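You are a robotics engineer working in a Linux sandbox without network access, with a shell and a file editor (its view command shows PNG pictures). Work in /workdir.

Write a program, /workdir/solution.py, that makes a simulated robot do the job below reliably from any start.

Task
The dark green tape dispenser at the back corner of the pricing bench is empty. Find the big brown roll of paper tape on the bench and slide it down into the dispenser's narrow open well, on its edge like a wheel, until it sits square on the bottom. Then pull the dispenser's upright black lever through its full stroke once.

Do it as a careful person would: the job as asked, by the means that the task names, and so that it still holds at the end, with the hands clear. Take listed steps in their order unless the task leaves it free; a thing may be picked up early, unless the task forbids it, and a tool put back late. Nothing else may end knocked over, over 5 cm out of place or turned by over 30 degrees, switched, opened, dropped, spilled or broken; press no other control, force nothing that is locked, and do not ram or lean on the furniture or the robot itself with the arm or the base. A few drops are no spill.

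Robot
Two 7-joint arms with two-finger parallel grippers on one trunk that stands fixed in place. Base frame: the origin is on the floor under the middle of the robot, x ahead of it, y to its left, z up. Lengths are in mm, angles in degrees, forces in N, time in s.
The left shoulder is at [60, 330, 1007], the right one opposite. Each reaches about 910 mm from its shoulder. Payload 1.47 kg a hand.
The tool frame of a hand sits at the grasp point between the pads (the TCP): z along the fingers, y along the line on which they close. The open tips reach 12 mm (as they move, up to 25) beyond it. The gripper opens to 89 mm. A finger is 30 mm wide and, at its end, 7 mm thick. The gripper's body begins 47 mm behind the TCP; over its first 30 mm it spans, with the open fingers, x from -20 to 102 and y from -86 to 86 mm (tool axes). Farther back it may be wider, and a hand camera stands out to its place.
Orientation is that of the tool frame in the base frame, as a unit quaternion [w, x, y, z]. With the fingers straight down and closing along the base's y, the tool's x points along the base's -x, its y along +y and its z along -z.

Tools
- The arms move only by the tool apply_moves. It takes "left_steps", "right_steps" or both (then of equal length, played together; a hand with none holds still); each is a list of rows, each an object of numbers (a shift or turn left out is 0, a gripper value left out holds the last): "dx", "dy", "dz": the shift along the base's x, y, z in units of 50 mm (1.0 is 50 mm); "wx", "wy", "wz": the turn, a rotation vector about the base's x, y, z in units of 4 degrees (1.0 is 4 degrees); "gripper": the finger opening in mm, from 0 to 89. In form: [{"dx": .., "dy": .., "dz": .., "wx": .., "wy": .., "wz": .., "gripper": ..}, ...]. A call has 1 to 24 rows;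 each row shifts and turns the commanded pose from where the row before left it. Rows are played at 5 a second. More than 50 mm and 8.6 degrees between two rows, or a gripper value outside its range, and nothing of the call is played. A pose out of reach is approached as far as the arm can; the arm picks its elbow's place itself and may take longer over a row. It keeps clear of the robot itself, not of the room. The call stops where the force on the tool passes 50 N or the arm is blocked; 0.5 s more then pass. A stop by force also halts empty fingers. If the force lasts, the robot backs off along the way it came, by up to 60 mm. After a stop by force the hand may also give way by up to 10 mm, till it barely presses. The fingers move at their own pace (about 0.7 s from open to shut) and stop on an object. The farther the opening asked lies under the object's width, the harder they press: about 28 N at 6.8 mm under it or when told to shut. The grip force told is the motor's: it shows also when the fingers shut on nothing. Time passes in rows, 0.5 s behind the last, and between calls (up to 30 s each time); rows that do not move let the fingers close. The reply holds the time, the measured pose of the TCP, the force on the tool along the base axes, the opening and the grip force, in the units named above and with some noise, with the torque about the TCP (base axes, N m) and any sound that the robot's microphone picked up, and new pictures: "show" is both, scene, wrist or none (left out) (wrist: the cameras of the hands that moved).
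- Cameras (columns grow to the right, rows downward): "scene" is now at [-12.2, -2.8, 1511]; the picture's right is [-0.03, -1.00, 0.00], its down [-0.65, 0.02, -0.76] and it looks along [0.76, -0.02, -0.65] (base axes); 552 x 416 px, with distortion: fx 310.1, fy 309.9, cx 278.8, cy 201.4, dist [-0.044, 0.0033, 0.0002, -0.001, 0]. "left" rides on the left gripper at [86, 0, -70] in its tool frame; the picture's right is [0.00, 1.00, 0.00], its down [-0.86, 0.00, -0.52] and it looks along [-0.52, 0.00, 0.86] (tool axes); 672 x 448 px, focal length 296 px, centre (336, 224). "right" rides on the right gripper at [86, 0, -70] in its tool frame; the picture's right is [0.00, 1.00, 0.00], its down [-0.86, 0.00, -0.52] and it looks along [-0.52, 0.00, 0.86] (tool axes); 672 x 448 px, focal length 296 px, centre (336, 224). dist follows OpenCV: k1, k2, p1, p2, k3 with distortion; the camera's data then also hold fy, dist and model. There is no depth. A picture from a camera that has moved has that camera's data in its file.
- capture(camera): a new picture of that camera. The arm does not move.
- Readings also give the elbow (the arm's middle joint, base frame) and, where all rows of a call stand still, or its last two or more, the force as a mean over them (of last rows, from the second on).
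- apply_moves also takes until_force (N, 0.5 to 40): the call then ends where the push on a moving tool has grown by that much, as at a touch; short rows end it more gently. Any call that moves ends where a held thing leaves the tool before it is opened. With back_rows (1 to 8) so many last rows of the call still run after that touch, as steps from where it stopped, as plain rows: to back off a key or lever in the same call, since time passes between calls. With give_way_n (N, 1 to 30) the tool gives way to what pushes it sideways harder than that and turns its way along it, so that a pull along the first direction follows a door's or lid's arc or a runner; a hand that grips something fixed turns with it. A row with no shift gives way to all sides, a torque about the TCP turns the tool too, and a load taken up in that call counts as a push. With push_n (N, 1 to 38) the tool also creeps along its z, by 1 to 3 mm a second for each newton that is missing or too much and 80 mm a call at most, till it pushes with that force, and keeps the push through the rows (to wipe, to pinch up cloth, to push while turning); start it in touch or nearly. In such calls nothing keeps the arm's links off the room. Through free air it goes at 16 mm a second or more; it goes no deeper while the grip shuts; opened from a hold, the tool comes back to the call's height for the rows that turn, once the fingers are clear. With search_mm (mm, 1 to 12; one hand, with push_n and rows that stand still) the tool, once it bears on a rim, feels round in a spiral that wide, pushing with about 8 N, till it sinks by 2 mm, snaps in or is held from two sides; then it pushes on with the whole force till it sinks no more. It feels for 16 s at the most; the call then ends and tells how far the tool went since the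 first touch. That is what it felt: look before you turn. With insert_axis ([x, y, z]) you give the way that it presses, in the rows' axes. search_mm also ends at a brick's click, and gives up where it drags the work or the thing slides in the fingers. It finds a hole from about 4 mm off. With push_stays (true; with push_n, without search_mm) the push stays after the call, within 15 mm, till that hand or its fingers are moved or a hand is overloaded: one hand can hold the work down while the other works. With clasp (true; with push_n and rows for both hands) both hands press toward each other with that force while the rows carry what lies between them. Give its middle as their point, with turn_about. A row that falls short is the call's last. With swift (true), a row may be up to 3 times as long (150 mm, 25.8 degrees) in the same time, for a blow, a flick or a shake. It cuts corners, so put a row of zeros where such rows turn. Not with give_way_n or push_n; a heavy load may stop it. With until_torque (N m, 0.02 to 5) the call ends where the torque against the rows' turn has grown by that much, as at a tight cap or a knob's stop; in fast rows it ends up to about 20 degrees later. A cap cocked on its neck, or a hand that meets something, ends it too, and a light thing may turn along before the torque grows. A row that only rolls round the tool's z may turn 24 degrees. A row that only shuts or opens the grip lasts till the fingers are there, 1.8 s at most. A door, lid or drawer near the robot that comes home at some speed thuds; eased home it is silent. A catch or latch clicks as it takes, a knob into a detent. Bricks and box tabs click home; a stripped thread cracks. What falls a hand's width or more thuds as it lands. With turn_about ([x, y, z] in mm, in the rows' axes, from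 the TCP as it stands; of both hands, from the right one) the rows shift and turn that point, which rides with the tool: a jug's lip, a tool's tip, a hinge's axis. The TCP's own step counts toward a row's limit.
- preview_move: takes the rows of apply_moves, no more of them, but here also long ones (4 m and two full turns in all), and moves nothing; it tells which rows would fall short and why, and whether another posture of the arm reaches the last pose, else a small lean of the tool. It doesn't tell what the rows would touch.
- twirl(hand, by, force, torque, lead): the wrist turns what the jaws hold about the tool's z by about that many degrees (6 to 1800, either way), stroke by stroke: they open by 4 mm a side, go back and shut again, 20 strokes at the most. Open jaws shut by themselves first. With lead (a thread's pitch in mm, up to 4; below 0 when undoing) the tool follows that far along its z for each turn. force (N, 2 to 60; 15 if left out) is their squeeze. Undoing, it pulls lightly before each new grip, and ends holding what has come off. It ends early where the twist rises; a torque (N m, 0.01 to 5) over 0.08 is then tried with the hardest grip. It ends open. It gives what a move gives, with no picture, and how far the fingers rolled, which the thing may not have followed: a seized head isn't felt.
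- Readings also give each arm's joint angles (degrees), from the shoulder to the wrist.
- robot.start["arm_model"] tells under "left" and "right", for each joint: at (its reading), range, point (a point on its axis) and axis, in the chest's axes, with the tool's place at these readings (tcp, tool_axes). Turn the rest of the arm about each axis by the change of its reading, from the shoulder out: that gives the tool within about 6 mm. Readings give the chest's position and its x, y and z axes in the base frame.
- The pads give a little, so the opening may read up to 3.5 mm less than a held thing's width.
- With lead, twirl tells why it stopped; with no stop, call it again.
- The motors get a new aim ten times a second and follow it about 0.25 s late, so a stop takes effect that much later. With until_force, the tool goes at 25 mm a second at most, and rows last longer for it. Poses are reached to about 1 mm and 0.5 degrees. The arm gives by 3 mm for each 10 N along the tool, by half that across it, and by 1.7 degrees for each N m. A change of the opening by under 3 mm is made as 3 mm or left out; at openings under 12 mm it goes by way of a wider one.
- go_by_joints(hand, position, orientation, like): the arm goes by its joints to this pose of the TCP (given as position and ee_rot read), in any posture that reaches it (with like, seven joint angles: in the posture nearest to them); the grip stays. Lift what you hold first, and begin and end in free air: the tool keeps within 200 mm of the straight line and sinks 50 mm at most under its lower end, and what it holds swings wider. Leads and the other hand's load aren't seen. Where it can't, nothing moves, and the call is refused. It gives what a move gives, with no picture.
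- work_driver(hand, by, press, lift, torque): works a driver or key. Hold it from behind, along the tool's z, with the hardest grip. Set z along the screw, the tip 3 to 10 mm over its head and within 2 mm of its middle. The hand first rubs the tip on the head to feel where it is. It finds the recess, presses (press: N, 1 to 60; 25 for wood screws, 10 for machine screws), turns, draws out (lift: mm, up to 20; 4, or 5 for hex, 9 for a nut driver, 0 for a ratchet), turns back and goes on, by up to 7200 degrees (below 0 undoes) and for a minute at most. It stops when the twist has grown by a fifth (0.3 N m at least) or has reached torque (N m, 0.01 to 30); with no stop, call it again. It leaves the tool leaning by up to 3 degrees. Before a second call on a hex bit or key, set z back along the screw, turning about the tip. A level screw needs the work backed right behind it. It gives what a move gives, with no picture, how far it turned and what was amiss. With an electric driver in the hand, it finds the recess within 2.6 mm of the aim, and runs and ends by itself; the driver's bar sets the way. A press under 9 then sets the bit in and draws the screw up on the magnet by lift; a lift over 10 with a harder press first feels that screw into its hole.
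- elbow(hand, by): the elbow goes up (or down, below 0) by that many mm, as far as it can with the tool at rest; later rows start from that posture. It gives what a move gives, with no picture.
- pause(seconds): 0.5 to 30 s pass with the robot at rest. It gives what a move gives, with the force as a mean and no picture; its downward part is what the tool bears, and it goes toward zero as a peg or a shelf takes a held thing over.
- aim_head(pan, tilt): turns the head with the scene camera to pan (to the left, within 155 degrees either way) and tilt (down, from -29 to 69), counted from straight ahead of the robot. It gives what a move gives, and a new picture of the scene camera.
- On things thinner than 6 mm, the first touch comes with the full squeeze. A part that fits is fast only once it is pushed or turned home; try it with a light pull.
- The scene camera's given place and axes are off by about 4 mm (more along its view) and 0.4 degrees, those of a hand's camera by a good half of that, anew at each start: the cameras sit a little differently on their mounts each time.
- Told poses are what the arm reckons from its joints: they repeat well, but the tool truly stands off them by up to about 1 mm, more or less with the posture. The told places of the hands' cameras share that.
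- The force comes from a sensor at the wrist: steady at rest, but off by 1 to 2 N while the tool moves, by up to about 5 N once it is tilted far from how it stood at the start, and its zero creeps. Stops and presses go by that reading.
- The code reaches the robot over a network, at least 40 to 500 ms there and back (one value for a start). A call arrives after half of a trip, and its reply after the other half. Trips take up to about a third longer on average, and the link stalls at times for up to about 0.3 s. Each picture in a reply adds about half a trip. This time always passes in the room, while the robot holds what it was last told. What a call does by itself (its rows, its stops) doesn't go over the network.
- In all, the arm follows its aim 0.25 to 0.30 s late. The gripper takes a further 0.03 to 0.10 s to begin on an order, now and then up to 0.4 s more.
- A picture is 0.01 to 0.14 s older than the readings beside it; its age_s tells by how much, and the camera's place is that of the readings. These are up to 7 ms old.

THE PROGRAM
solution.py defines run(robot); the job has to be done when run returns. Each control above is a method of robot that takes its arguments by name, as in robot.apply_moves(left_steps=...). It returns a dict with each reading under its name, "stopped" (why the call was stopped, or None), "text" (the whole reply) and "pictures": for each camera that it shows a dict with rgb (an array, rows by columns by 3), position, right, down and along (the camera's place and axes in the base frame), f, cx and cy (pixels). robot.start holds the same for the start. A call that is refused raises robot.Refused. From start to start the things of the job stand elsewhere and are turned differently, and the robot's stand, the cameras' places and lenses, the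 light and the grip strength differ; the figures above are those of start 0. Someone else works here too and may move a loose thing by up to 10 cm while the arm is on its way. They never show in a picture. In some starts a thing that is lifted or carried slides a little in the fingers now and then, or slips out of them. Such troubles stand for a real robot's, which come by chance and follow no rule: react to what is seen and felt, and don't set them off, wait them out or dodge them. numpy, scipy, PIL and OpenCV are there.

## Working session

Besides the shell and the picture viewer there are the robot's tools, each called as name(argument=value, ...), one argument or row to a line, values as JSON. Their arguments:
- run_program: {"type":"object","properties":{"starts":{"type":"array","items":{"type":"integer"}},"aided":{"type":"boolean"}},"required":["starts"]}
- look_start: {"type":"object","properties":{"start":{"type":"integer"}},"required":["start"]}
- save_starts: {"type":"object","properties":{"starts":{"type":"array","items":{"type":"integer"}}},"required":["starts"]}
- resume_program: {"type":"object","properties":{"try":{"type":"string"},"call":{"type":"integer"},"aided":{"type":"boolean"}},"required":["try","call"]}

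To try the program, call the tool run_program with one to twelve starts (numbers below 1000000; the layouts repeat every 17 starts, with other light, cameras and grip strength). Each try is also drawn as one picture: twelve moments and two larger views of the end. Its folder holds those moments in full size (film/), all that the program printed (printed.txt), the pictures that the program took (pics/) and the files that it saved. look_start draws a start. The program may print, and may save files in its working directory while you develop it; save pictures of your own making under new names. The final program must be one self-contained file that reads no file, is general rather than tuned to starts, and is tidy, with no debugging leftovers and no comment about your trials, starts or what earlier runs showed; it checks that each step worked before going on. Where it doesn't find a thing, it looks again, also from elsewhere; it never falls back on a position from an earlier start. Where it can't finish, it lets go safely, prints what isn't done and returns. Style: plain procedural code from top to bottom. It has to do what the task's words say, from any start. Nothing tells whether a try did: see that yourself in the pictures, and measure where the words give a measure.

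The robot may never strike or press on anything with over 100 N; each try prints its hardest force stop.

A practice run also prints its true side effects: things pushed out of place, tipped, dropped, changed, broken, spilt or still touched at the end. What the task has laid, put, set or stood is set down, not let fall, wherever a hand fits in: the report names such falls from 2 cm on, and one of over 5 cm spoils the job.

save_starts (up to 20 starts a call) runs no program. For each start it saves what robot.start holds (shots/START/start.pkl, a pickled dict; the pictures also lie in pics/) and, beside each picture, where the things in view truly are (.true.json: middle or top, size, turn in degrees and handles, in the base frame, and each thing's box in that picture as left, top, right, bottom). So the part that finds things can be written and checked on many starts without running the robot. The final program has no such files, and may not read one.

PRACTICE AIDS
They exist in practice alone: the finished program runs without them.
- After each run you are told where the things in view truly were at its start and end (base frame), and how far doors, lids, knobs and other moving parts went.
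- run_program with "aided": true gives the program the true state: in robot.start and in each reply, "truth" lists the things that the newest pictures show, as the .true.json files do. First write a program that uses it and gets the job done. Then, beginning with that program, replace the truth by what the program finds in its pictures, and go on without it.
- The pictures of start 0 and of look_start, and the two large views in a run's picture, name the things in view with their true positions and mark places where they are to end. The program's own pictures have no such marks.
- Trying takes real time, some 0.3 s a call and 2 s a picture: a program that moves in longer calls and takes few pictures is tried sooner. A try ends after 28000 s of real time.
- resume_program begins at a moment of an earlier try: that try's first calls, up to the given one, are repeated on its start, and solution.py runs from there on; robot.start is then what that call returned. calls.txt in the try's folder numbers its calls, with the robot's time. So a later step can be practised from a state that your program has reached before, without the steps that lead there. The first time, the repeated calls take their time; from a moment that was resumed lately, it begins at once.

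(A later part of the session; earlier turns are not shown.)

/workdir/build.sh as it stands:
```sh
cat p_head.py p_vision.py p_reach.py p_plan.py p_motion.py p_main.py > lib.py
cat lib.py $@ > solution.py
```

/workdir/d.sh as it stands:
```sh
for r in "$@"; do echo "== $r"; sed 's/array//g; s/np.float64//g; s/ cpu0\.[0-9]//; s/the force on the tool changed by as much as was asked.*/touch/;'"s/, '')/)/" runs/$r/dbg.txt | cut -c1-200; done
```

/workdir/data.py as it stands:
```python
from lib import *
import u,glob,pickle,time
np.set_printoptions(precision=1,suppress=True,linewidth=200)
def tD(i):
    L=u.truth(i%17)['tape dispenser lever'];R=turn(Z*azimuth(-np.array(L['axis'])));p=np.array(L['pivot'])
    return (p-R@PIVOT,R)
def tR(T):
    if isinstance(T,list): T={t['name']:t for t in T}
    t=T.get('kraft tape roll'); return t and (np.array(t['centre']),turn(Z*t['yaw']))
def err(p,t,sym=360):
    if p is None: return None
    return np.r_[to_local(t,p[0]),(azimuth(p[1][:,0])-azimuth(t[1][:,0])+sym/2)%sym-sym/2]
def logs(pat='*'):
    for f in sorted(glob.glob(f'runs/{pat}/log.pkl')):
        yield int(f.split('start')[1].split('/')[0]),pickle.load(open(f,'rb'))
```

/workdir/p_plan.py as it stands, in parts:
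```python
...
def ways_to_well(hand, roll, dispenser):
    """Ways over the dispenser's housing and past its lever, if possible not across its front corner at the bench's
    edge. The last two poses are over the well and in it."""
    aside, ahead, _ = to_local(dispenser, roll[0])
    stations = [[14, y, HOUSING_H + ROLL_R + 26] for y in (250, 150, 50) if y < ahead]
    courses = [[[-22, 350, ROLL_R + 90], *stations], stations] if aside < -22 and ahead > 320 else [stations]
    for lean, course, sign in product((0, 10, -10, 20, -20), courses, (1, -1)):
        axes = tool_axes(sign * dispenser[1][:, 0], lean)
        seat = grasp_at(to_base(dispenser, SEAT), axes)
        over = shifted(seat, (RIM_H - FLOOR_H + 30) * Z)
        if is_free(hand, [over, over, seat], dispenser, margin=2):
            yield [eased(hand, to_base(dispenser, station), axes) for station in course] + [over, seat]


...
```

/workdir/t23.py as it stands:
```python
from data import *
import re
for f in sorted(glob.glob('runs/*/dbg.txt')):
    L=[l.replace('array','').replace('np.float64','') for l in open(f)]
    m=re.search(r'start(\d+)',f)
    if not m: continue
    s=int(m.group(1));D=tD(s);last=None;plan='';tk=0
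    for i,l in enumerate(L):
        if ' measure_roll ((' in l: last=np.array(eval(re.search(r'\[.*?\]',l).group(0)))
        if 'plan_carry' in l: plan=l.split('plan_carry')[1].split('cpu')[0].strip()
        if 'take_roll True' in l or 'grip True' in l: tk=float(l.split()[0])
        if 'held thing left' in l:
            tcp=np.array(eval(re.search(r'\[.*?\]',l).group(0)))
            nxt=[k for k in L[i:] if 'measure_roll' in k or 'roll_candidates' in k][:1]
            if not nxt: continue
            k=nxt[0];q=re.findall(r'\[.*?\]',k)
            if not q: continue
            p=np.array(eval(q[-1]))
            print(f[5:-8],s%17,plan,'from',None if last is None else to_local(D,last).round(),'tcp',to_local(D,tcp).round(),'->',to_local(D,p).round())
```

run_program(
  starts=[31007,408016,77709,31002,220,317],
  aided=true,
)

```text
start 31007: the program ran to its end; ended at 203 s after 93 calls; force stops 0; side effects: none; picture: runs/029_start31007/film.png
truly, at the start (base frame, mm): kraft tape roll middle [770.0, 183.0, 912.0], turned -9.0 degrees; tape dispenser roll well top [486.0, -186.0, 862.0], turned 135.0 degrees; tape dispenser lever middle [492.0, -86.0, 1040.0], turned to -0.0 degrees (shut 0.0, open 60.0); tub sealer press lever middle [747.0, -285.0, 1068.0], turned to -0.0 degrees (shut 0.0, open 35.0)
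truly, at the end (base frame, mm): kraft tape roll middle [485.0, -191.0, 924.0], turned -45.0 degrees; tape dispenser lever middle [492.0, -86.0, 1040.0], turned to -0.0 degrees (shut 0.0, open 60.0)
truly, parts that move: tape dispenser lever turns from 0 (shut) to 60 (open) degrees: -0 at the start, -0 to 60 on the way, -0 at the end; tub sealer press lever turns from 0 (shut) to 35 (open) degrees: -0 at the start, -0 to -0 on the way, -0 at the end; tub sealer power switch turns from -25 (shut) to 25 (open) degrees: -25 at the start, -25 to -25 on the way, -25 at the end; tub sealer carriage slides from 0 (shut) to 120 (open) mm: 0 at the start, 0 to 0 on the way, 0 at the end; thermometer read key slides from 0 (shut) to 3 (open) mm: -0 at the start, -0 to -0 on the way, -0 at the end
Done: the roll sits in the well and the lever went through its stroke once.

start 408016: the program ran to its end; ended at 199 s after 90 calls; force stops 0; side effects: none; picture: runs/029_start408016/film.png
truly, at the start (base frame, mm): kraft tape roll middle [770.0, 183.0, 912.0], turned -9.0 degrees; tape dispenser roll well top [486.0, -186.0, 862.0], turned 135.0 degrees; tape dispenser lever middle [492.0, -86.0, 1040.0], turned to -0.0 degrees (shut 0.0, open 60.0)
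truly, at the end (base frame, mm): kraft tape roll middle [490.0, -183.0, 924.0], turned -45.0 degrees; tape dispenser lever middle [492.0, -86.0, 1040.0], turned to -0.0 degrees (shut 0.0, open 60.0)
truly, parts that move: tape dispenser lever turns from 0 (shut) to 60 (open) degrees: -0 at the start, -0 to 60 on the way, -0 at the end; tub sealer press lever turns from 0 (shut) to 35 (open) degrees: -0 at the start, -0 to -0 on the way, -0 at the end; tub sealer power switch turns from -25 (shut) to 25 (open) degrees: -25 at the start, -25 to -25 on the way, -25 at the end; tub sealer carriage slides from 0 (shut) to 120 (open) mm: 0 at the start, 0 to 0 on the way, 0 at the end; thermometer read key slides from 0 (shut) to 3 (open) mm: -0 at the start, -0 to -0 on the way, -0 at the end
Done: the roll sits in the well and the lever went through its stroke once.

start 77709: the program ran to its end; ended at 175 s after 89 calls; force stops 0; side effects: none; picture: runs/029_start77709/film.png
truly, at the start (base frame, mm): kraft tape roll middle [868.0, 178.0, 912.0], turned 125.0 degrees; tape dispenser lever middle [562.0, -156.0, 1040.0], turned to -0.0 degrees (shut 0.0, open 60.0)
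truly, at the end (base frame, mm): kraft tape roll middle [553.0, -259.0, 923.0], turned 135.0 degrees; tape dispenser lever middle [562.0, -156.0, 1040.0], turned to -0.0 degrees (shut 0.0, open 60.0)
truly, parts that move: tape dispenser lever turns from 0 (shut) to 60 (open) degrees: -0 at the start, -0 to 60 on the way, -0 at the end; tub sealer press lever turns from 0 (shut) to 35 (open) degrees: -0 at the start, -0 to -0 on the way, -0 at the end; tub sealer power switch turns from -25 (shut) to 25 (open) degrees: -25 at the start, -25 to -25 on the way, -25 at the end; tub sealer carriage slides from 0 (shut) to 120 (open) mm: 0 at the start, 0 to 0 on the way, 0 at the end; pricing bench fourth bay top drawer slides from 0 (shut) to 336 (open) mm: 0 at the start, 0 to 0 on the way, 0 at the end; thermometer read key slides from 0 (shut) to 3 (open) mm: -0 at the start, -0 to -0 on the way, -0 at the end
Done: the roll sits in the well and the lever went through its stroke once.

start 31002: the program ran to its end; ended at 249 s after 119 calls; force stops 0; side effects: tape roll on the floor; picture: runs/029_start31002/film.png
truly, at the start (base frame, mm): kraft tape roll middle [719.0, 179.0, 912.0], turned -35.0 degrees; tape dispenser lever middle [492.0, -86.0, 1040.0], turned to -0.0 degrees (shut 0.0, open 60.0)
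truly, at the end (base frame, mm): kraft tape roll middle [2369.0, 1869.0, 62.0], turned -43.0 degrees; tape dispenser lever middle [492.0, -86.0, 1040.0], turned to -0.0 degrees (shut 0.0, open 60.0)
truly, parts that move: tape dispenser lever turns from 0 (shut) to 60 (open) degrees: -0 at the start, -0 to -0 on the way, -0 at the end; tub sealer press lever turns from 0 (shut) to 35 (open) degrees: -0 at the start, -0 to -0 on the way, -0 at the end; tub sealer power switch turns from -25 (shut) to 25 (open) degrees: -25 at the start, -25 to -25 on the way, -25 at the end; tub sealer carriage slides from 0 (shut) to 120 (open) mm: 0 at the start, 0 to 0 on the way, 0 at the end; thermometer read key slides from 0 (shut) to 3 (open) mm: -0 at the start, -0 to -0 on the way, -0 at the end
The roll slipped out of the fingers; looking for it.
Not done: loading the roll and pulling the lever (the roll was not found at a place where a hand can take it).

start 220: the program ran to its end; ended at 334 s after 184 calls; force stops 0; side effects: none; picture: runs/029_start220/film.png
truly, at the start (base frame, mm): kraft tape roll middle [770.0, 183.0, 912.0], turned -9.0 degrees; tape dispenser roll well top [486.0, -186.0, 862.0], turned 135.0 degrees; tape dispenser lever middle [492.0, -86.0, 1040.0], turned to -0.0 degrees (shut 0.0, open 60.0); tub sealer press lever middle [747.0, -285.0, 1068.0], turned to -0.0 degrees (shut 0.0, open 35.0)
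truly, at the end (base frame, mm): kraft tape roll middle [489.0, -182.0, 924.0], turned -45.0 degrees; tape dispenser lever middle [492.0, -86.0, 1040.0], turned to -0.0 degrees (shut 0.0, open 60.0)
truly, parts that move: tape dispenser lever turns from 0 (shut) to 60 (open) degrees: -0 at the start, -0 to 60 on the way, -0 at the end; tub sealer press lever turns from 0 (shut) to 35 (open) degrees: -0 at the start, -0 to -0 on the way, -0 at the end; tub sealer power switch turns from -25 (shut) to 25 (open) degrees: -25 at the start, -25 to -25 on the way, -25 at the end; tub sealer carriage slides from 0 (shut) to 120 (open) mm: 0 at the start, 0 to 0 on the way, 0 at the end; thermometer read key slides from 0 (shut) to 3 (open) mm: -0 at the start, -0 to -0 on the way, -0 at the end
The roll slipped out of the fingers; looking for it.
The roll slipped out of the fingers; looking for it.
The roll slipped out of the fingers; looking for it.
Done: the roll sits in the well and the lever went through its stroke once.

start 317: the program ran to its end; ended at 162 s after 86 calls; force stops 0; side effects: none; picture: runs/029_start317/film.png
truly, at the start (base frame, mm): kraft tape roll middle [719.0, 179.0, 912.0], turned -35.0 degrees; tape dispenser lever middle [492.0, -86.0, 1040.0], turned to -0.0 degrees (shut 0.0, open 60.0)
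truly, at the end (base frame, mm): kraft tape roll middle [482.0, -188.0, 924.0], turned -45.0 degrees; tape dispenser lever middle [492.0, -86.0, 1040.0], turned to -0.0 degrees (shut 0.0, open 60.0)
truly, parts that move: tape dispenser lever turns from 0 (shut) to 60 (open) degrees: -0 at the start, -0 to 60 on the way, -0 at the end; tub sealer press lever turns from 0 (shut) to 35 (open) degrees: -0 at the start, -0 to -0 on the way, -0 at the end; tub sealer power switch turns from -25 (shut) to 25 (open) degrees: -25 at the start, -25 to -25 on the way, -25 at the end; tub sealer carriage slides from 0 (shut) to 120 (open) mm: 0 at the start, 0 to 0 on the way, 0 at the end; thermometer read key slides from 0 (shut) to 3 (open) mm: -0 at the start, -0 to -0 on the way, -0 at the end
The roll slipped out of the fingers; looking for it.
Done: the roll sits in the well and the lever went through its stroke once.
```

```bash
cd /workdir && python t23.py | grep ^029; sh d.sh 029_start31002 | head -24; sh d.sh 029_start220 | grep -v "measure_roll\|measure_slide" | cut -c1-150 | head -40
```

```text
029_start220 16 right True (20, 0) from [-78. 332.  62.] tcp [-46. 329. 195.] -> [-88. 326.  62.]
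029_start220 16 right True (20, 0) from [-88. 324.  62.] tcp [-82. 314. 193.] -> [-74. 371.  62.]
029_start220 16 right True (20, 0) from [-74. 371.  62.] tcp [-61. 344. 191.] -> [-75. 377.  62.]
029_start31002 11 right True (20, 0) from [-74. 331.  62.] tcp [-18. 310. 202.] -> [-116. 2634. -788.]
029_start317 11 right True (20, 0) from [-73. 342.  62.] tcp [ -2.   4. 228.] -> [-1. -5. 74.]
== 029_start31002
19.5 locate_dispenser (([ 482.8, -185.2,  850. ]), (135.3)) err [-2.7 -2.1  0. ]
23.1 roll_candidates (([712. , 180.9, 912. ]), (147.0)) true (([719., 179., 912.]), -35.0, 0) cpu1.7
23.1 plan_carry left False (10, 0) cpu1.6
42.2 survey right (([ 486.6, -185.7,  850.1]), (135.0)) err [0.4 0.2 0.1] [ 0.5 -0.8 -0.2  0.1 -0.2 -0.1] cpu1.9
42.2 plan_carry left False (10, 0) cpu1.6
57.0 measure_roll (([717.9, 178.9, 912.1]), (144.7)) true (([719., 179., 912.]), -35.0, 0)
61.1 measure_roll (([717.5, 179. , 912.1]), (144.7)) true (([719., 179., 912.]), -35.0, 0)
69.7 take_roll True 50.0 28.0 cpu1.5
73.4 measure_slide [-0.4 -0.   0. ] true [0.2 0.5 1.1] mid [683.2 113.1 928.1]
77.5 lower True [-0.2  1.4  1.3] [-0.5, -0.2, -1.7] 50.0 [-1.2, 47.0, 39.1, 57.9, -27.8, 83.1, 56.4]
78.7 measure_slide [-0.5 -0.   0.2] true [-0.2  0.8  1.4] mid [684.5 112.6 913.2]
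78.7 carry_roll True 50.0
86.2 measure_roll (([664.3, 102.8, 912.1]), (115.0)) true (([666., 102., 912.]), -65.0, 10)
86.2 sits_in_well False
86.2 plan_carry right True (20, 0)
98.6 measure_roll (([667.3, 100.9, 912.1]), (115.0)) true (([666., 102., 912.]), -65.0, 10)
102.8 measure_roll (([667.5, 101. , 912.1]), (114.9)) true (([666., 102., 912.]), -65.0, 10)
111.7 take_roll True 49.7 27.8 cpu1.5
   ! 114.8 right [693.2, 46.4, 1051.6] [0.2, -0.3, 0.1] 0.0 ['stopped in row 11 (right hand): the held thing left the tool; the commanded pose is now the measured one']
114.8 carry_roll False 0.0
122.1 measure_roll None true (([2267., 1759.,   62.]), -43.0, 13)
122.1 sits_in_well False
130.8 roll_candidates None true (([2369., 1869.,   62.]), -43.0, 126) cpu1.3
== 029_start220
18.6 locate_dispenser (([ 484.2, -180.1,  850. ]), (134.6)) err [-5.3  2.5  0. ]
21.5 roll_candidates (([768.3, 187.1, 912. ]), (172.0)) true (([770., 183., 912.]), -9.0, 0) cpu1.6
21.5 plan_carry left False (0, 17) cpu3.3
41.7 survey right (([ 486.3, -185.7,  850.1]), (135.1)) err [0.2 0.  0.1] [-1.4 -1.1 -2.2 -0.  -0.2 -0.1] cpu2.0
41.7 plan_carry left False (0, 17) cpu3.1
72.7 take_roll True 49.7 28.2 cpu2.4
82.8 lower True [ 2.1  0.8 -1.9] [0.3, -0.2, -2.0] 50.0 [7.1, 42.2, 22.7, 58.0, -15.1, 82.2, 51.2]
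83.9 carry_roll True 50.0
91.0 sits_in_well False
91.0 plan_carry right True (20, 0)
114.1 take_roll True 49.7 27.9 cpu1.3
   ! 116.4 right [685.6, 79.6, 1044.6] [-0.2, 0.1, -0.1] 0.0 ['stopped in row 8 (right hand): the held thing left the tool; the commanded pose is now 
116.4 carry_roll False 0.0
122.7 sits_in_well False
122.7 plan_carry right True (20, 0)
136.9 take_roll True 49.7 27.9 cpu1.2
   ! 138.9 right [649.9, 94.1, 1042.7] [0.1, -0.1, 0.0] 0.0 ['stopped in row 6 (right hand): the held thing left the tool; the commanded pose is now t
138.9 carry_roll False 0.0
145.7 sits_in_well False
145.7 plan_carry right True (20, 0)
161.7 take_roll True 49.7 27.6 cpu1.4
   ! 163.8 right [686.7, 100.6, 1041.2] [0.0, 0.4, -0.2] 0.0 ['stopped in row 7 (right hand): the held thing left the tool; the commanded pose is now 
163.8 carry_roll False 0.0
170.2 sits_in_well False
170.2 plan_carry left False (10, 0) cpu1.7
194.5 take_roll True 49.7 27.9 cpu1.4
201.0 lower True [ 0.5 -1.8 -1.8] [0.0, 0.0, -1.8] 49.7 [6.6, 43.7, 23.3, 58.6, -16.0, 80.3, 51.9]
202.2 carry_roll True 49.7
208.4 sits_in_well False
208.4 plan_carry left False (10, 0) cpu1.7
225.2 take_roll True 49.7 28.0 cpu1.4
231.4 lower True [ 0.5  1.1 -1.5] [0.1, -0.3, -2.2] 49.7 [7.7, 43.6, 20.8, 58.0, -14.4, 80.6, 50.7]
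232.5 carry_roll True 49.7
239.2 sits_in_well False
239.2 plan_carry right True (20, 0)
261.8 take_roll True 49.7 27.6 cpu1.3
278.3 lower True [0.7 1.  0.4] [-0.2, 0.3, -2.3] 50.0 [-34.1, -5.7, 51.4, 119.2, 5.0, 64.2, -30.5]
279.4 carry_roll True 50.0
285.6 sits_in_well True
```

```bash
cd /workdir && sed -i 's/\[\[\[-22, 350, ROLL_R + 90\]/[[[-5, 350, ROLL_R + 90]/; s/if aside < -22 and/if aside < -5 and/' p_plan.py && sh build.sh && python tp.py | cut -c1-60,95-170 && awk 'length>120' solution.py; sed -n '/^def ways_to_well/,/^def plans_to_stand_up/p' solution.py
```

```text
0 ['rW(20, 0) tilt1 [(20, 8), (25, 90), (5, 90), (5, 156)] s
1 ['lW(0, 0) tilt0 [(0, 8), (0, 90), (0, 90), (0, 156)] sv3'
2 ['lB(50, 0) tilt1 [(50, 8), (50, 15), (30, 15), (30, 0)] at0 [(30, 8), (35, 90), (35, 90), (25, 156)] sv3'] 1.4 ('left', (-1, 30))
3 ['lW(0, 0) tilt0 [(0, 7), (0, 89), (0, 90), (0, 156)] sv3'
4 ['lB(0, 0) tilt0 [(0, 8), (0, 90), (0, 90), (0, 0)] at [-58), (0, 90), (5, 90), (0, 156)] sv3'] 0.4 ('right', (-1, 30))
5 ['lW(0, 0) tilt0 [(0, 8), (0, 90), (0, 156), (0, 156)] sv3
6 ['lW(0, 0) tilt0 [(0, 8), (0, 90), (0, 90), (0, 156)] sv3'
7 ['lB(0, 0) tilt0 [(0, 8), (0, 90), (0, 90), (0, 0)] at [-5, 8), (35, 90), (39, 90), (33, 156)] sv3'] 0.6 ('right', (-1, 30))
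8 ['lW(0, 0) tilt0 [(0, 8), (0, 90), (0, 90), (0, 156)] sv3'
9 ['lB(0, 0) tilt1 [(0, 8), (5, 90), (0, 90), (0, 0)] at [-58), (0, 90), (5, 90), (5, 156)] sv3'] 0.4 ('right', (-1, 30))
10 ['lB(0, 0) tilt2 [(0, 8), (5, 90), (0, 90), (0, 0)] at [- 8), (0, 90), (5, 90), (5, 156)] sv3'] 0.4 ('right', (-1, 30))
11 ['lB(10, 0) tilt1 [(10, 8), (10, 15), (0, 15), (0, 0)] at0 [(20, 8), (25, 90), (30, 90), (20, 156)] sv3'] 1.7 ('left', (-1, 30))
12 ['lW(0, 0) tilt0 [(0, 8), (0, 90), (0, 90), (0, 156)] sv3
13 ['lW(0, 0) tilt0 [(0, 8), (0, 90), (0, 90), (0, 156)] sv3
14 ['lW(0, 0) tilt0 [(0, 8), (0, 90), (0, 90), (0, 156)] sv3
15 ['lW(0, 0) tilt0 [(0, 8), (0, 155), (0, 156), (5, 156)] s
16 ['lB(0, 17) tilt2 [(17, 13), (17, 20), (0, 15), (0, 0)] at0 [(20, 8), (25, 90), (30, 90), (20, 156)] sv3'] 3.2 ('left', (-1, 30))
def ways_to_well(hand, roll, dispenser):
    """Ways over the dispenser's housing and past its lever, if possible not across its front corner at the bench's
    edge. The last two poses are over the well and in it."""
    aside, ahead, _ = to_local(dispenser, roll[0])
    stations = [[14, y, HOUSING_H + ROLL_R + 26] for y in (250, 150, 50) if y < ahead]
    courses = [[[-5, 350, ROLL_R + 90], *stations], stations] if aside < -5 and ahead > 320 else [stations]
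    for lean, course, sign in product((0, 10, -10, 20, -20), courses, (1, -1)):
        axes = tool_axes(sign * dispenser[1][:, 0], lean)
        seat = grasp_at(to_base(dispenser, SEAT), axes)
        over = shifted(seat, (RIM_H - FLOOR_H + 30) * Z)
        if is_free(hand, [over, over, seat], dispenser, margin=2):
            yield [eased(hand, to_base(dispenser, station), axes) for station in course] + [over, seat]


def bench_places(clutter, dispenser, yaws):
    """Poses for a roll set down on the bench in front of the dispenser, those with room round them first."""
    def room(place):
        return (np.abs(to_local(place, things)[:, :2]) - [ROLL_HALF, ROLL_R]).max(axis=1).min(initial=12) // 6

    things = np.vstack([clutter, to_base(dispenser, BODY[2, 1] * [-1, 1, 0])])
    choices = sorted(product((350, *range(370, 571, 40)), yaws), key=lambda c: abs(c[0] - 370) + 2 * abs(c[1]))
    return sorted([(to_base(dispenser, [x, y, ROLL_R]), dispenser[1] @ turn(Z * yaw))
                   for y, yaw in choices for x in (-50, -70)], key=room, reverse=True)


def ways_to_bench(hand, clutter, dispenser):
    """Ways to a place on the bench from which a hand can take the roll to the well, even if it settles a bit off."""
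    for place in bench_places(clutter, dispenser, (0, -20, 20, -40, 40)):
        styles = grasp_styles(hand, place, dispenser, 50)
        off = shifted(place, dispenser[1] @ [8, 8, 0])
        if styles and any(plan_for(taker, off, dispenser, ways_to_well(taker, off, dispenser), 50) for taker in SIDE):
            for high, style in product((15, 90), styles):
                seat = grasp_poses(hand, place, style)[-1]
                yield [eased(hand, place[0] + high * Z, seat[1]), seat]


def lifts(hand, roll, hold):
    """Ways to lift the held roll. If tipped, it is first rocked upright or turned so about the fingers, low down."""
    middle, (_, closing, fingers) = to_base(hold, GRIP_R * Z), hold[1].T
    uprights = [(8, *rocked(middle, hold[1], -rise(closing)))]
    if abs(rise(closing)) > 3:
        level = unit(np.cross(Z, fingers))
        uprights += [(65 if tilt(roll) > 6 else 8, middle, tool_axes(axis, 0, fingers)) for axis in (level, -level)]
    for high, (low, middle, axes) in product((15, 90, 155), uprights):
        yield [grasp_at(middle + low * Z, axes), eased(hand, middle + max(low, high) * Z, axes)]


def plan_for(hand, roll, dispenser, ways, effort):
    """A style of grasp and the way on which the hand then carries the roll, as upright as it can; or None.
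    A shift along the free strip at the bench's edge stays low, other ways pass over all loose things."""
    styles = grasp_styles(hand, roll, dispenser, effort)
    holds = [grasp_poses(hand, roll, style)[-1] for style in styles]
    starts = [(style, hold, lift) for style, hold in zip(styles, holds) for lift in lifts(hand, roll, hold)]
    plan, least_slant = None, 90
    for way in islice(ways, 30) if styles else ():
        if not is_free(hand, [way[0], *way[:-1]], dispenser, loaded=True, more=[LEVER_BOX]):
            continue
        low = way[0][0][2] < BENCH_Z + 150
        margin, things = (1, [LEVER_BOX, INNER_CLUTTER]) if low else (5, [LEVER_BOX, CLUTTER])
        for style, hold, lift in starts:
            if low and lift[-1][0][2] > BENCH_Z + 150:
                continue
            slant = max(abs(rise(axes[:, 1])) for _, axes in interpolate(hand, lift + way, 60, 20))
            if (slant < least_slant - 1 and is_free(hand, [hold, *lift], dispenser, margin=2)
                    and is_free(hand, [lift[-1], lift[-1], way[0]], dispenser, margin, loaded=True, more=things)):
                plan, least_slant = (style, lift + way), slant
                if slant < 4:
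                    return plan
    return plan


def plan_carry(roll, clutter, dispenser, set_down=False):
    """Which hand takes the roll, whether it goes to the well or first to a handier place, and how; or None.
    A roll that was already set down at such a place goes to the well even if that takes more effort."""
    for effort, to_well, hand in product((70, 210) if set_down else (30, 50, 210), (True, False), SIDE):
        ways = ways_to_well(hand, roll, dispenser) if to_well else ways_to_bench(hand, clutter, dispenser)
        plan = plan_for(hand, roll, dispenser, ways, effort)
        if plan:
            return hand, to_well, *plan
    return None


def plans_to_stand_up(roll, clutter, dispenser):
```

run_program(
  starts=[510000,510001,510002,510003,510004,510005,510006,510007,510008,510009,510010,510011],
)

```text
start 510000: the program ran to its end; ended at 120 s after 65 calls; force stops 0; side effects: none; picture: runs/030_start510000/film.png
truly, at the start (base frame, mm): kraft tape roll middle [498.0, 255.0, 912.0], turned 10.0 degrees; tape dispenser lever middle [508.0, -213.0, 1040.0], turned to -0.0 degrees (shut 0.0, open 60.0)
truly, at the end (base frame, mm): kraft tape roll middle [575.0, -284.0, 923.0], turned 0.0 degrees; tape dispenser lever middle [508.0, -213.0, 1040.0], turned to -0.0 degrees (shut 0.0, open 60.0)
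truly, parts that move: tape dispenser lever turns from 0 (shut) to 60 (open) degrees: -0 at the start, -0 to 60 on the way, -0 at the end; thermometer read key slides from 0 (shut) to 3 (open) mm: -0 at the start, -0 to -0 on the way, -0 at the end; tub sealer press lever turns from 0 (shut) to 35 (open) degrees: -0 at the start, -0 to -0 on the way, -0 at the end; tub sealer carriage slides from 0 (shut) to 120 (open) mm: 0 at the start, 0 to 0 on the way, 0 at the end; tub sealer power switch turns from -25 (shut) to 25 (open) degrees: -25 at the start, -25 to -25 on the way, -25 at the end; pricing bench fourth bay top drawer slides from 0 (shut) to 336 (open) mm: 0 at the start, 0 to 0 on the way, 0 at the end
Done: the roll sits in the well and the lever went through its stroke once.

start 510001: the program ran to its end; ended at 145 s after 68 calls; force stops 0; side effects: none; picture: runs/030_start510001/film.png
truly, at the start (base frame, mm): kraft tape roll middle [340.0, 453.0, 912.0], turned -7.0 degrees; tape dispenser roll well top [425.0, -138.0, 862.0], turned 180.0 degrees; tape dispenser lever middle [358.0, -63.0, 1040.0], turned to -0.0 degrees (shut 0.0, open 60.0); tub sealer press lever middle [680.0, -23.0, 1068.0], turned to -0.0 degrees (shut 0.0, open 35.0); tub sealer power switch middle [567.0, -60.0, 871.0], turned to -25.0 degrees (shut -25.0, open 25.0); cabbage pickle tub middle [498.0, 260.0, 880.0], turned 180.0 degrees; tub sealer carriage middle [680.0, 3.0, 903.0], slid to 0.0 (shut 0.0, open 120.0)
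truly, at the end (base frame, mm): kraft tape roll middle [427.0, -134.0, 924.0], turned 0.0 degrees; tape dispenser lever middle [358.0, -63.0, 1040.0], turned to -0.0 degrees (shut 0.0, open 60.0); thermometer read key middle [440.0, 495.0, 881.0], slid to -0.0 (shut 0.0, open 3.0); infrared thermometer middle [440.0, 477.0, 864.0], turned 180.0 degrees; cabbage pickle tub middle [498.0, 260.0, 880.0], turned 180.0 degrees
truly, parts that move: tape dispenser lever turns from 0 (shut) to 60 (open) degrees: -0 at the start, -0 to 60 on the way, -0 at the end; tub sealer press lever turns from 0 (shut) to 35 (open) degrees: -0 at the start, -0 to -0 on the way, -0 at the end; tub sealer power switch turns from -25 (shut) to 25 (open) degrees: -25 at the start, -25 to -25 on the way, -25 at the end; tub sealer carriage slides from 0 (shut) to 120 (open) mm: 0 at the start, 0 to 0 on the way, 0 at the end; thermometer read key slides from 0 (shut) to 3 (open) mm: -0 at the start, -0 to -0 on the way, -0 at the end
Done: the roll sits in the well and the lever went through its stroke once.

start 510002: the program ran to its end; ended at 199 s after 88 calls; force stops 0; side effects: none; picture: runs/030_start510002/film.png
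truly, at the start (base frame, mm): kraft tape roll middle [868.0, 178.0, 912.0], turned 125.0 degrees; tape dispenser lever middle [562.0, -156.0, 1040.0], turned to -0.0 degrees (shut 0.0, open 60.0)
truly, at the end (base frame, mm): kraft tape roll middle [560.0, -256.0, 923.0], turned 136.0 degrees; tape dispenser lever middle [562.0, -156.0, 1040.0], turned to -0.0 degrees (shut 0.0, open 60.0)
truly, parts that move: tape dispenser lever turns from 0 (shut) to 60 (open) degrees: -0 at the start, -0 to 60 on the way, -0 at the end; tub sealer press lever turns from 0 (shut) to 35 (open) degrees: -0 at the start, -0 to -0 on the way, -0 at the end; tub sealer power switch turns from -25 (shut) to 25 (open) degrees: -25 at the start, -25 to -25 on the way, -25 at the end; tub sealer carriage slides from 0 (shut) to 120 (open) mm: 0 at the start, 0 to 0 on the way, 0 at the end; pricing bench fourth bay top drawer slides from 0 (shut) to 336 (open) mm: 0 at the start, 0 to 0 on the way, 0 at the end; thermometer read key slides from 0 (shut) to 3 (open) mm: -0 at the start, -0 to -0 on the way, -0 at the end
Done: the roll sits in the well and the lever went through its stroke once.

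start 510003: the program ran to its end; ended at 133 s after 67 calls; force stops 0; side effects: none; picture: runs/030_start510003/film.png
truly, at the start (base frame, mm): kraft tape roll middle [350.0, 321.0, 911.0], turned -10.0 degrees; tape dispenser lever middle [358.0, -63.0, 1040.0], turned to -0.0 degrees (shut 0.0, open 60.0); cabbage pickle tub middle [535.0, 260.0, 880.0], turned 180.0 degrees; tub sealer press lever middle [680.0, -23.0, 1068.0], turned to -0.0 degrees (shut 0.0, open 35.0); radish pickle tub middle [645.0, 260.0, 880.0], turned 180.0 degrees
truly, at the end (base frame, mm): kraft tape roll middle [422.0, -139.0, 924.0], turned 0.0 degrees; tape dispenser lever middle [358.0, -63.0, 1040.0], turned to -0.0 degrees (shut 0.0, open 60.0); thermometer read key middle [440.0, 495.0, 881.0], slid to -0.0 (shut 0.0, open 3.0); infrared thermometer middle [440.0, 477.0, 864.0], turned 180.0 degrees
truly, parts that move: tape dispenser lever turns from 0 (shut) to 60 (open) degrees: -0 at the start, -0 to 60 on the way, -0 at the end; tub sealer press lever turns from 0 (shut) to 35 (open) degrees: -0 at the start, -0 to -0 on the way, -0 at the end; thermometer read key slides from 0 (shut) to 3 (open) mm: -0 at the start, -0 to -0 on the way, -0 at the end; tub sealer power switch turns from -25 (shut) to 25 (open) degrees: -25 at the start, -25 to -25 on the way, -25 at the end; tub sealer carriage slides from 0 (shut) to 120 (open) mm: 0 at the start, 0 to 0 on the way, 0 at the end
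Done: the roll sits in the well and the lever went through its stroke once.

start 510004: the program ran to its end; ended at 167 s after 88 calls; force stops 0; side effects: none; picture: runs/030_start510004/film.png
truly, at the start (base frame, mm): kraft tape roll middle [623.0, 379.0, 912.0], turned -160.0 degrees; tape dispenser lever middle [458.0, -163.0, 1040.0], turned to -0.0 degrees (shut 0.0, open 60.0); cabbage pickle tub middle [625.0, 160.0, 880.0], turned -180.0 degrees
truly, at the end (base frame, mm): kraft tape roll middle [525.0, -235.0, 924.0], turned -180.0 degrees; tape dispenser lever middle [458.0, -163.0, 1040.0], turned to -0.0 degrees (shut 0.0, open 60.0); thermometer read key middle [540.0, 395.0, 881.0], slid to -0.0 (shut 0.0, open 3.0); infrared thermometer middle [540.0, 377.0, 864.0], turned -180.0 degrees
truly, parts that move: tape dispenser lever turns from 0 (shut) to 60 (open) degrees: -0 at the start, -0 to 60 on the way, -0 at the end; thermometer read key slides from 0 (shut) to 3 (open) mm: -0 at the start, -0 to -0 on the way, -0 at the end; tub sealer press lever turns from 0 (shut) to 35 (open) degrees: -0 at the start, -0 to -0 on the way, -0 at the end; tub sealer carriage slides from 0 (shut) to 120 (open) mm: 0 at the start, 0 to 0 on the way, 0 at the end; tub sealer power switch turns from -25 (shut) to 25 (open) degrees: -25 at the start, -25 to -25 on the way, -25 at the end; pricing bench fourth bay top drawer slides from 0 (shut) to 336 (open) mm: 0 at the start, 0 to 0 on the way, 0 at the end
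Done: the roll sits in the well and the lever went through its stroke once.

start 510005: the program ran to its end; ended at 145 s after 70 calls; force stops 0; side effects: none; picture: runs/030_start510005/film.png
truly, at the start (base frame, mm): kraft tape roll middle [546.0, 435.0, 912.0], turned 87.0 degrees; tape dispenser roll well top [425.0, -138.0, 862.0], turned 180.0 degrees; tape dispenser lever middle [358.0, -63.0, 1040.0], turned to -0.0 degrees (shut 0.0, open 60.0); tub sealer press lever middle [680.0, -23.0, 1068.0], turned to -0.0 degrees (shut 0.0, open 35.0); tub sealer power switch middle [567.0, -60.0, 871.0], turned to -25.0 degrees (shut -25.0, open 25.0); cabbage pickle tub middle [512.0, 260.0, 880.0], turned 180.0 degrees; tub sealer carriage middle [680.0, 3.0, 903.0], slid to 0.0 (shut 0.0, open 120.0)
truly, at the end (base frame, mm): kraft tape roll middle [426.0, -142.0, 924.0], turned 180.0 degrees; tape dispenser lever middle [358.0, -63.0, 1040.0], turned to -0.0 degrees (shut 0.0, open 60.0); thermometer read key middle [440.0, 495.0, 881.0], slid to -0.0 (shut 0.0, open 3.0); infrared thermometer middle [440.0, 477.0, 864.0], turned 180.0 degrees
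truly, parts that move: tape dispenser lever turns from 0 (shut) to 60 (open) degrees: -0 at the start, -0 to 60 on the way, -0 at the end; tub sealer press lever turns from 0 (shut) to 35 (open) degrees: -0 at the start, -0 to -0 on the way, -0 at the end; tub sealer power switch turns from -25 (shut) to 25 (open) degrees: -25 at the start, -25 to -25 on the way, -25 at the end; tub sealer carriage slides from 0 (shut) to 120 (open) mm: 0 at the start, 0 to 0 on the way, 0 at the end; thermometer read key slides from 0 (shut) to 3 (open) mm: -0 at the start, -0 to -0 on the way, -0 at the end
Done: the roll sits in the well and the lever went through its stroke once.

start 510006: the program ran to its end; ended at 146 s after 68 calls; force stops 0; side effects: none; picture: runs/030_start510006/film.png
truly, at the start (base frame, mm): kraft tape roll middle [338.0, 435.0, 912.0], turned -5.0 degrees; tape dispenser roll well top [425.0, -138.0, 862.0], turned 180.0 degrees; tape dispenser lever middle [358.0, -63.0, 1040.0], turned to -0.0 degrees (shut 0.0, open 60.0); tub sealer press lever middle [680.0, -23.0, 1068.0], turned to -0.0 degrees (shut 0.0, open 35.0); tub sealer power switch middle [567.0, -60.0, 871.0], turned to -25.0 degrees (shut -25.0, open 25.0); cabbage pickle tub middle [498.0, 260.0, 880.0], turned 180.0 degrees; tub sealer carriage middle [680.0, 3.0, 903.0], slid to 0.0 (shut 0.0, open 120.0); thermometer read key middle [440.0, 495.0, 881.0], slid to -0.0 (shut 0.0, open 3.0); infrared thermometer middle [440.0, 477.0, 864.0], turned 180.0 degrees
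truly, at the end (base frame, mm): kraft tape roll middle [425.0, -142.0, 924.0], turned 0.0 degrees; tape dispenser lever middle [358.0, -63.0, 1040.0], turned to -0.0 degrees (shut 0.0, open 60.0); thermometer read key middle [440.0, 495.0, 881.0], slid to -0.0 (shut 0.0, open 3.0); infrared thermometer middle [440.0, 477.0, 864.0], turned 180.0 degrees; cabbage pickle tub middle [498.0, 260.0, 880.0], turned 180.0 degrees
truly, parts that move: tape dispenser lever turns from 0 (shut) to 60 (open) degrees: -0 at the start, -0 to 60 on the way, -0 at the end; tub sealer press lever turns from 0 (shut) to 35 (open) degrees: -0 at the start, -0 to -0 on the way, -0 at the end; tub sealer power switch turns from -25 (shut) to 25 (open) degrees: -25 at the start, -25 to -25 on the way, -25 at the end; tub sealer carriage slides from 0 (shut) to 120 (open) mm: 0 at the start, 0 to 0 on the way, 0 at the end; thermometer read key slides from 0 (shut) to 3 (open) mm: -0 at the start, -0 to -0 on the way, -0 at the end
Done: the roll sits in the well and the lever went through its stroke once.

start 510007: the program ran to its end; ended at 191 s after 93 calls; force stops 0; side effects: none; picture: runs/030_start510007/film.png
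truly, at the start (base frame, mm): kraft tape roll middle [583.0, 348.0, 912.0], turned 93.0 degrees; tape dispenser lever middle [558.0, -63.0, 1040.0], turned to -0.0 degrees (shut 0.0, open 60.0)
truly, at the end (base frame, mm): kraft tape roll middle [627.0, -138.0, 923.0], turned -180.0 degrees; tape dispenser lever middle [558.0, -63.0, 1040.0], turned to -0.0 degrees (shut 0.0, open 60.0)
truly, parts that move: tape dispenser lever turns from 0 (shut) to 60 (open) degrees: -0 at the start, -0 to 60 on the way, -0 at the end; tub sealer press lever turns from 0 (shut) to 35 (open) degrees: -0 at the start, -0 to -0 on the way, -0 at the end; tub sealer power switch turns from -25 (shut) to 25 (open) degrees: -25 at the start, -25 to -25 on the way, -25 at the end; tub sealer carriage slides from 0 (shut) to 120 (open) mm: 0 at the start, 0 to 0 on the way, 0 at the end; thermometer read key slides from 0 (shut) to 3 (open) mm: -0 at the start, -0 to -0 on the way, -0 at the end; pricing bench fourth bay top drawer slides from 0 (shut) to 336 (open) mm: 0 at the start, 0 to 0 on the way, 0 at the end
Done: the roll sits in the well and the lever went through its stroke once.

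start 510008: the program ran to its end; ended at 147 s after 71 calls; force stops 0; side effects: none; picture: runs/030_start510008/film.png
truly, at the start (base frame, mm): kraft tape roll middle [351.0, 469.0, 912.0], turned -32.0 degrees; tape dispenser lever middle [358.0, -63.0, 1040.0], turned to -0.0 degrees (shut 0.0, open 60.0); tub sealer press lever middle [680.0, -23.0, 1068.0], turned to -0.0 degrees (shut 0.0, open 35.0); tub sealer power switch middle [567.0, -60.0, 871.0], turned to -25.0 degrees (shut -25.0, open 25.0); tub sealer carriage middle [680.0, 3.0, 903.0], slid to 0.0 (shut 0.0, open 120.0); cabbage pickle tub middle [560.0, 294.0, 880.0], turned 180.0 degrees
truly, at the end (base frame, mm): kraft tape roll middle [425.0, -133.0, 924.0], turned 0.0 degrees; tape dispenser lever middle [358.0, -63.0, 1040.0], turned to -0.0 degrees (shut 0.0, open 60.0); thermometer read key middle [440.0, 495.0, 881.0], slid to -0.0 (shut 0.0, open 3.0); infrared thermometer middle [440.0, 477.0, 864.0], turned 180.0 degrees
truly, parts that move: tape dispenser lever turns from 0 (shut) to 60 (open) degrees: -0 at the start, -0 to 60 on the way, -0 at the end; tub sealer press lever turns from 0 (shut) to 35 (open) degrees: -0 at the start, -0 to -0 on the way, -0 at the end; tub sealer power switch turns from -25 (shut) to 25 (open) degrees: -25 at the start, -25 to -25 on the way, -25 at the end; tub sealer carriage slides from 0 (shut) to 120 (open) mm: 0 at the start, 0 to 0 on the way, 0 at the end; thermometer read key slides from 0 (shut) to 3 (open) mm: -0 at the start, -0 to -0 on the way, -0 at the end
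Done: the roll sits in the well and the lever went through its stroke once.

start 510009: the program ran to its end; ended at 167 s after 87 calls; force stops 0; side effects: none; picture: runs/030_start510009/film.png
truly, at the start (base frame, mm): kraft tape roll middle [700.0, 288.0, 912.0], turned 42.0 degrees; tape dispenser lever middle [508.0, -213.0, 1040.0], turned to -0.0 degrees (shut 0.0, open 60.0); thermometer read key middle [590.0, 345.0, 881.0], slid to -0.0 (shut 0.0, open 3.0); infrared thermometer middle [590.0, 327.0, 864.0], turned -180.0 degrees
truly, at the end (base frame, mm): kraft tape roll middle [575.0, -287.0, 923.0], turned 0.0 degrees; tape dispenser lever middle [508.0, -213.0, 1040.0], turned to -0.0 degrees (shut 0.0, open 60.0)
truly, parts that move: tape dispenser lever turns from 0 (shut) to 60 (open) degrees: -0 at the start, -0 to 60 on the way, -0 at the end; thermometer read key slides from 0 (shut) to 3 (open) mm: -0 at the start, -0 to -0 on the way, -0 at the end; tub sealer press lever turns from 0 (shut) to 35 (open) degrees: -0 at the start, -0 to -0 on the way, -0 at the end; tub sealer carriage slides from 0 (shut) to 120 (open) mm: 0 at the start, 0 to 0 on the way, 0 at the end; tub sealer power switch turns from -25 (shut) to 25 (open) degrees: -25 at the start, -25 to -25 on the way, -25 at the end; pricing bench fourth bay top drawer slides from 0 (shut) to 336 (open) mm: 0 at the start, 0 to 0 on the way, 0 at the end
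Done: the roll sits in the well and the lever went through its stroke once.

start 510010: the program ran to its end; ended at 161 s after 88 calls; force stops 0; side effects: none; picture: runs/030_start510010/film.png
truly, at the start (base frame, mm): kraft tape roll middle [699.0, 298.0, 912.0], turned 67.0 degrees; tape dispenser lever middle [508.0, -213.0, 1040.0], turned to -0.0 degrees (shut 0.0, open 60.0); thermometer read key middle [590.0, 345.0, 881.0], slid to -0.0 (shut 0.0, open 3.0)
truly, at the end (base frame, mm): kraft tape roll middle [575.0, -288.0, 924.0], turned -180.0 degrees; tape dispenser lever middle [508.0, -213.0, 1040.0], turned to -0.0 degrees (shut 0.0, open 60.0)
truly, parts that move: tape dispenser lever turns from 0 (shut) to 60 (open) degrees: -0 at the start, -0 to 60 on the way, -0 at the end; thermometer read key slides from 0 (shut) to 3 (open) mm: -0 at the start, -0 to -0 on the way, -0 at the end; tub sealer press lever turns from 0 (shut) to 35 (open) degrees: -0 at the start, -0 to -0 on the way, -0 at the end; tub sealer carriage slides from 0 (shut) to 120 (open) mm: 0 at the start, 0 to 0 on the way, 0 at the end; tub sealer power switch turns from -25 (shut) to 25 (open) degrees: -25 at the start, -25 to -25 on the way, -25 at the end; pricing bench fourth bay top drawer slides from 0 (shut) to 336 (open) mm: 0 at the start, 0 to 0 on the way, 0 at the end
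Done: the roll sits in the well and the lever went through its stroke once.

start 510011: the program ran to its end; ended at 185 s after 89 calls; force stops 0; side effects: none; picture: runs/030_start510011/film.png
truly, at the start (base frame, mm): kraft tape roll middle [719.0, 179.0, 912.0], turned -35.0 degrees; tape dispenser roll well top [486.0, -186.0, 862.0], turned 135.0 degrees; tape dispenser lever middle [492.0, -86.0, 1040.0], turned to -0.0 degrees (shut 0.0, open 60.0)
truly, at the end (base frame, mm): kraft tape roll middle [488.0, -185.0, 924.0], turned -45.0 degrees; tape dispenser lever middle [492.0, -86.0, 1040.0], turned to -0.0 degrees (shut 0.0, open 60.0)
truly, parts that move: tape dispenser lever turns from 0 (shut) to 60 (open) degrees: -0 at the start, -0 to 60 on the way, -0 at the end; tub sealer press lever turns from 0 (shut) to 35 (open) degrees: -0 at the start, -0 to -0 on the way, -0 at the end; tub sealer power switch turns from -25 (shut) to 25 (open) degrees: -25 at the start, -25 to -25 on the way, -25 at the end; tub sealer carriage slides from 0 (shut) to 120 (open) mm: 0 at the start, 0 to 0 on the way, 0 at the end; thermometer read key slides from 0 (shut) to 3 (open) mm: -0 at the start, -0 to -0 on the way, -0 at the end
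Done: the roll sits in the well and the lever went through its stroke once.
```

```bash
cd /workdir && wc -l solution.py && md5sum solution.py && grep -n "open(\|pickle\|np.load\|imwrite\|truth\|\.save" solution.py; ls
```

```text
1058 solution.py
2592c1d76cf6994d02046effb7f255b2  solution.py
build.sh
d.sh
data.py
e.sh
fitdims.py
lib.py
m0.png
m1.png
m31007.png
mleft0.png
mleft1.png
mont.py
mright0.png
mright1.png
old
p_aided.py
p_dev.py
p_head.py
p_main.py
p_motion.py
p_offset.py
p_plan.py
p_reach.py
p_topple.py
p_vision.py
p_watch.py
pics
rp.py
runs
short.py
shots
solution.py
start0
t1.py
t10.py
t11.py
t12.py
t13.py
t14.py
t15.py
t16.py
t17.py
t18.py
t19.py
t2.py
t20.py
t21.py
t22.py
t23.py
t24.py
t25.py
t3.py
t4.py
t5.py
t6.py
t7.py
t8.py
t9.py
tp.py
tp2.py
tp3.py
tp4.py
tp5.py
u.py
z.png
```

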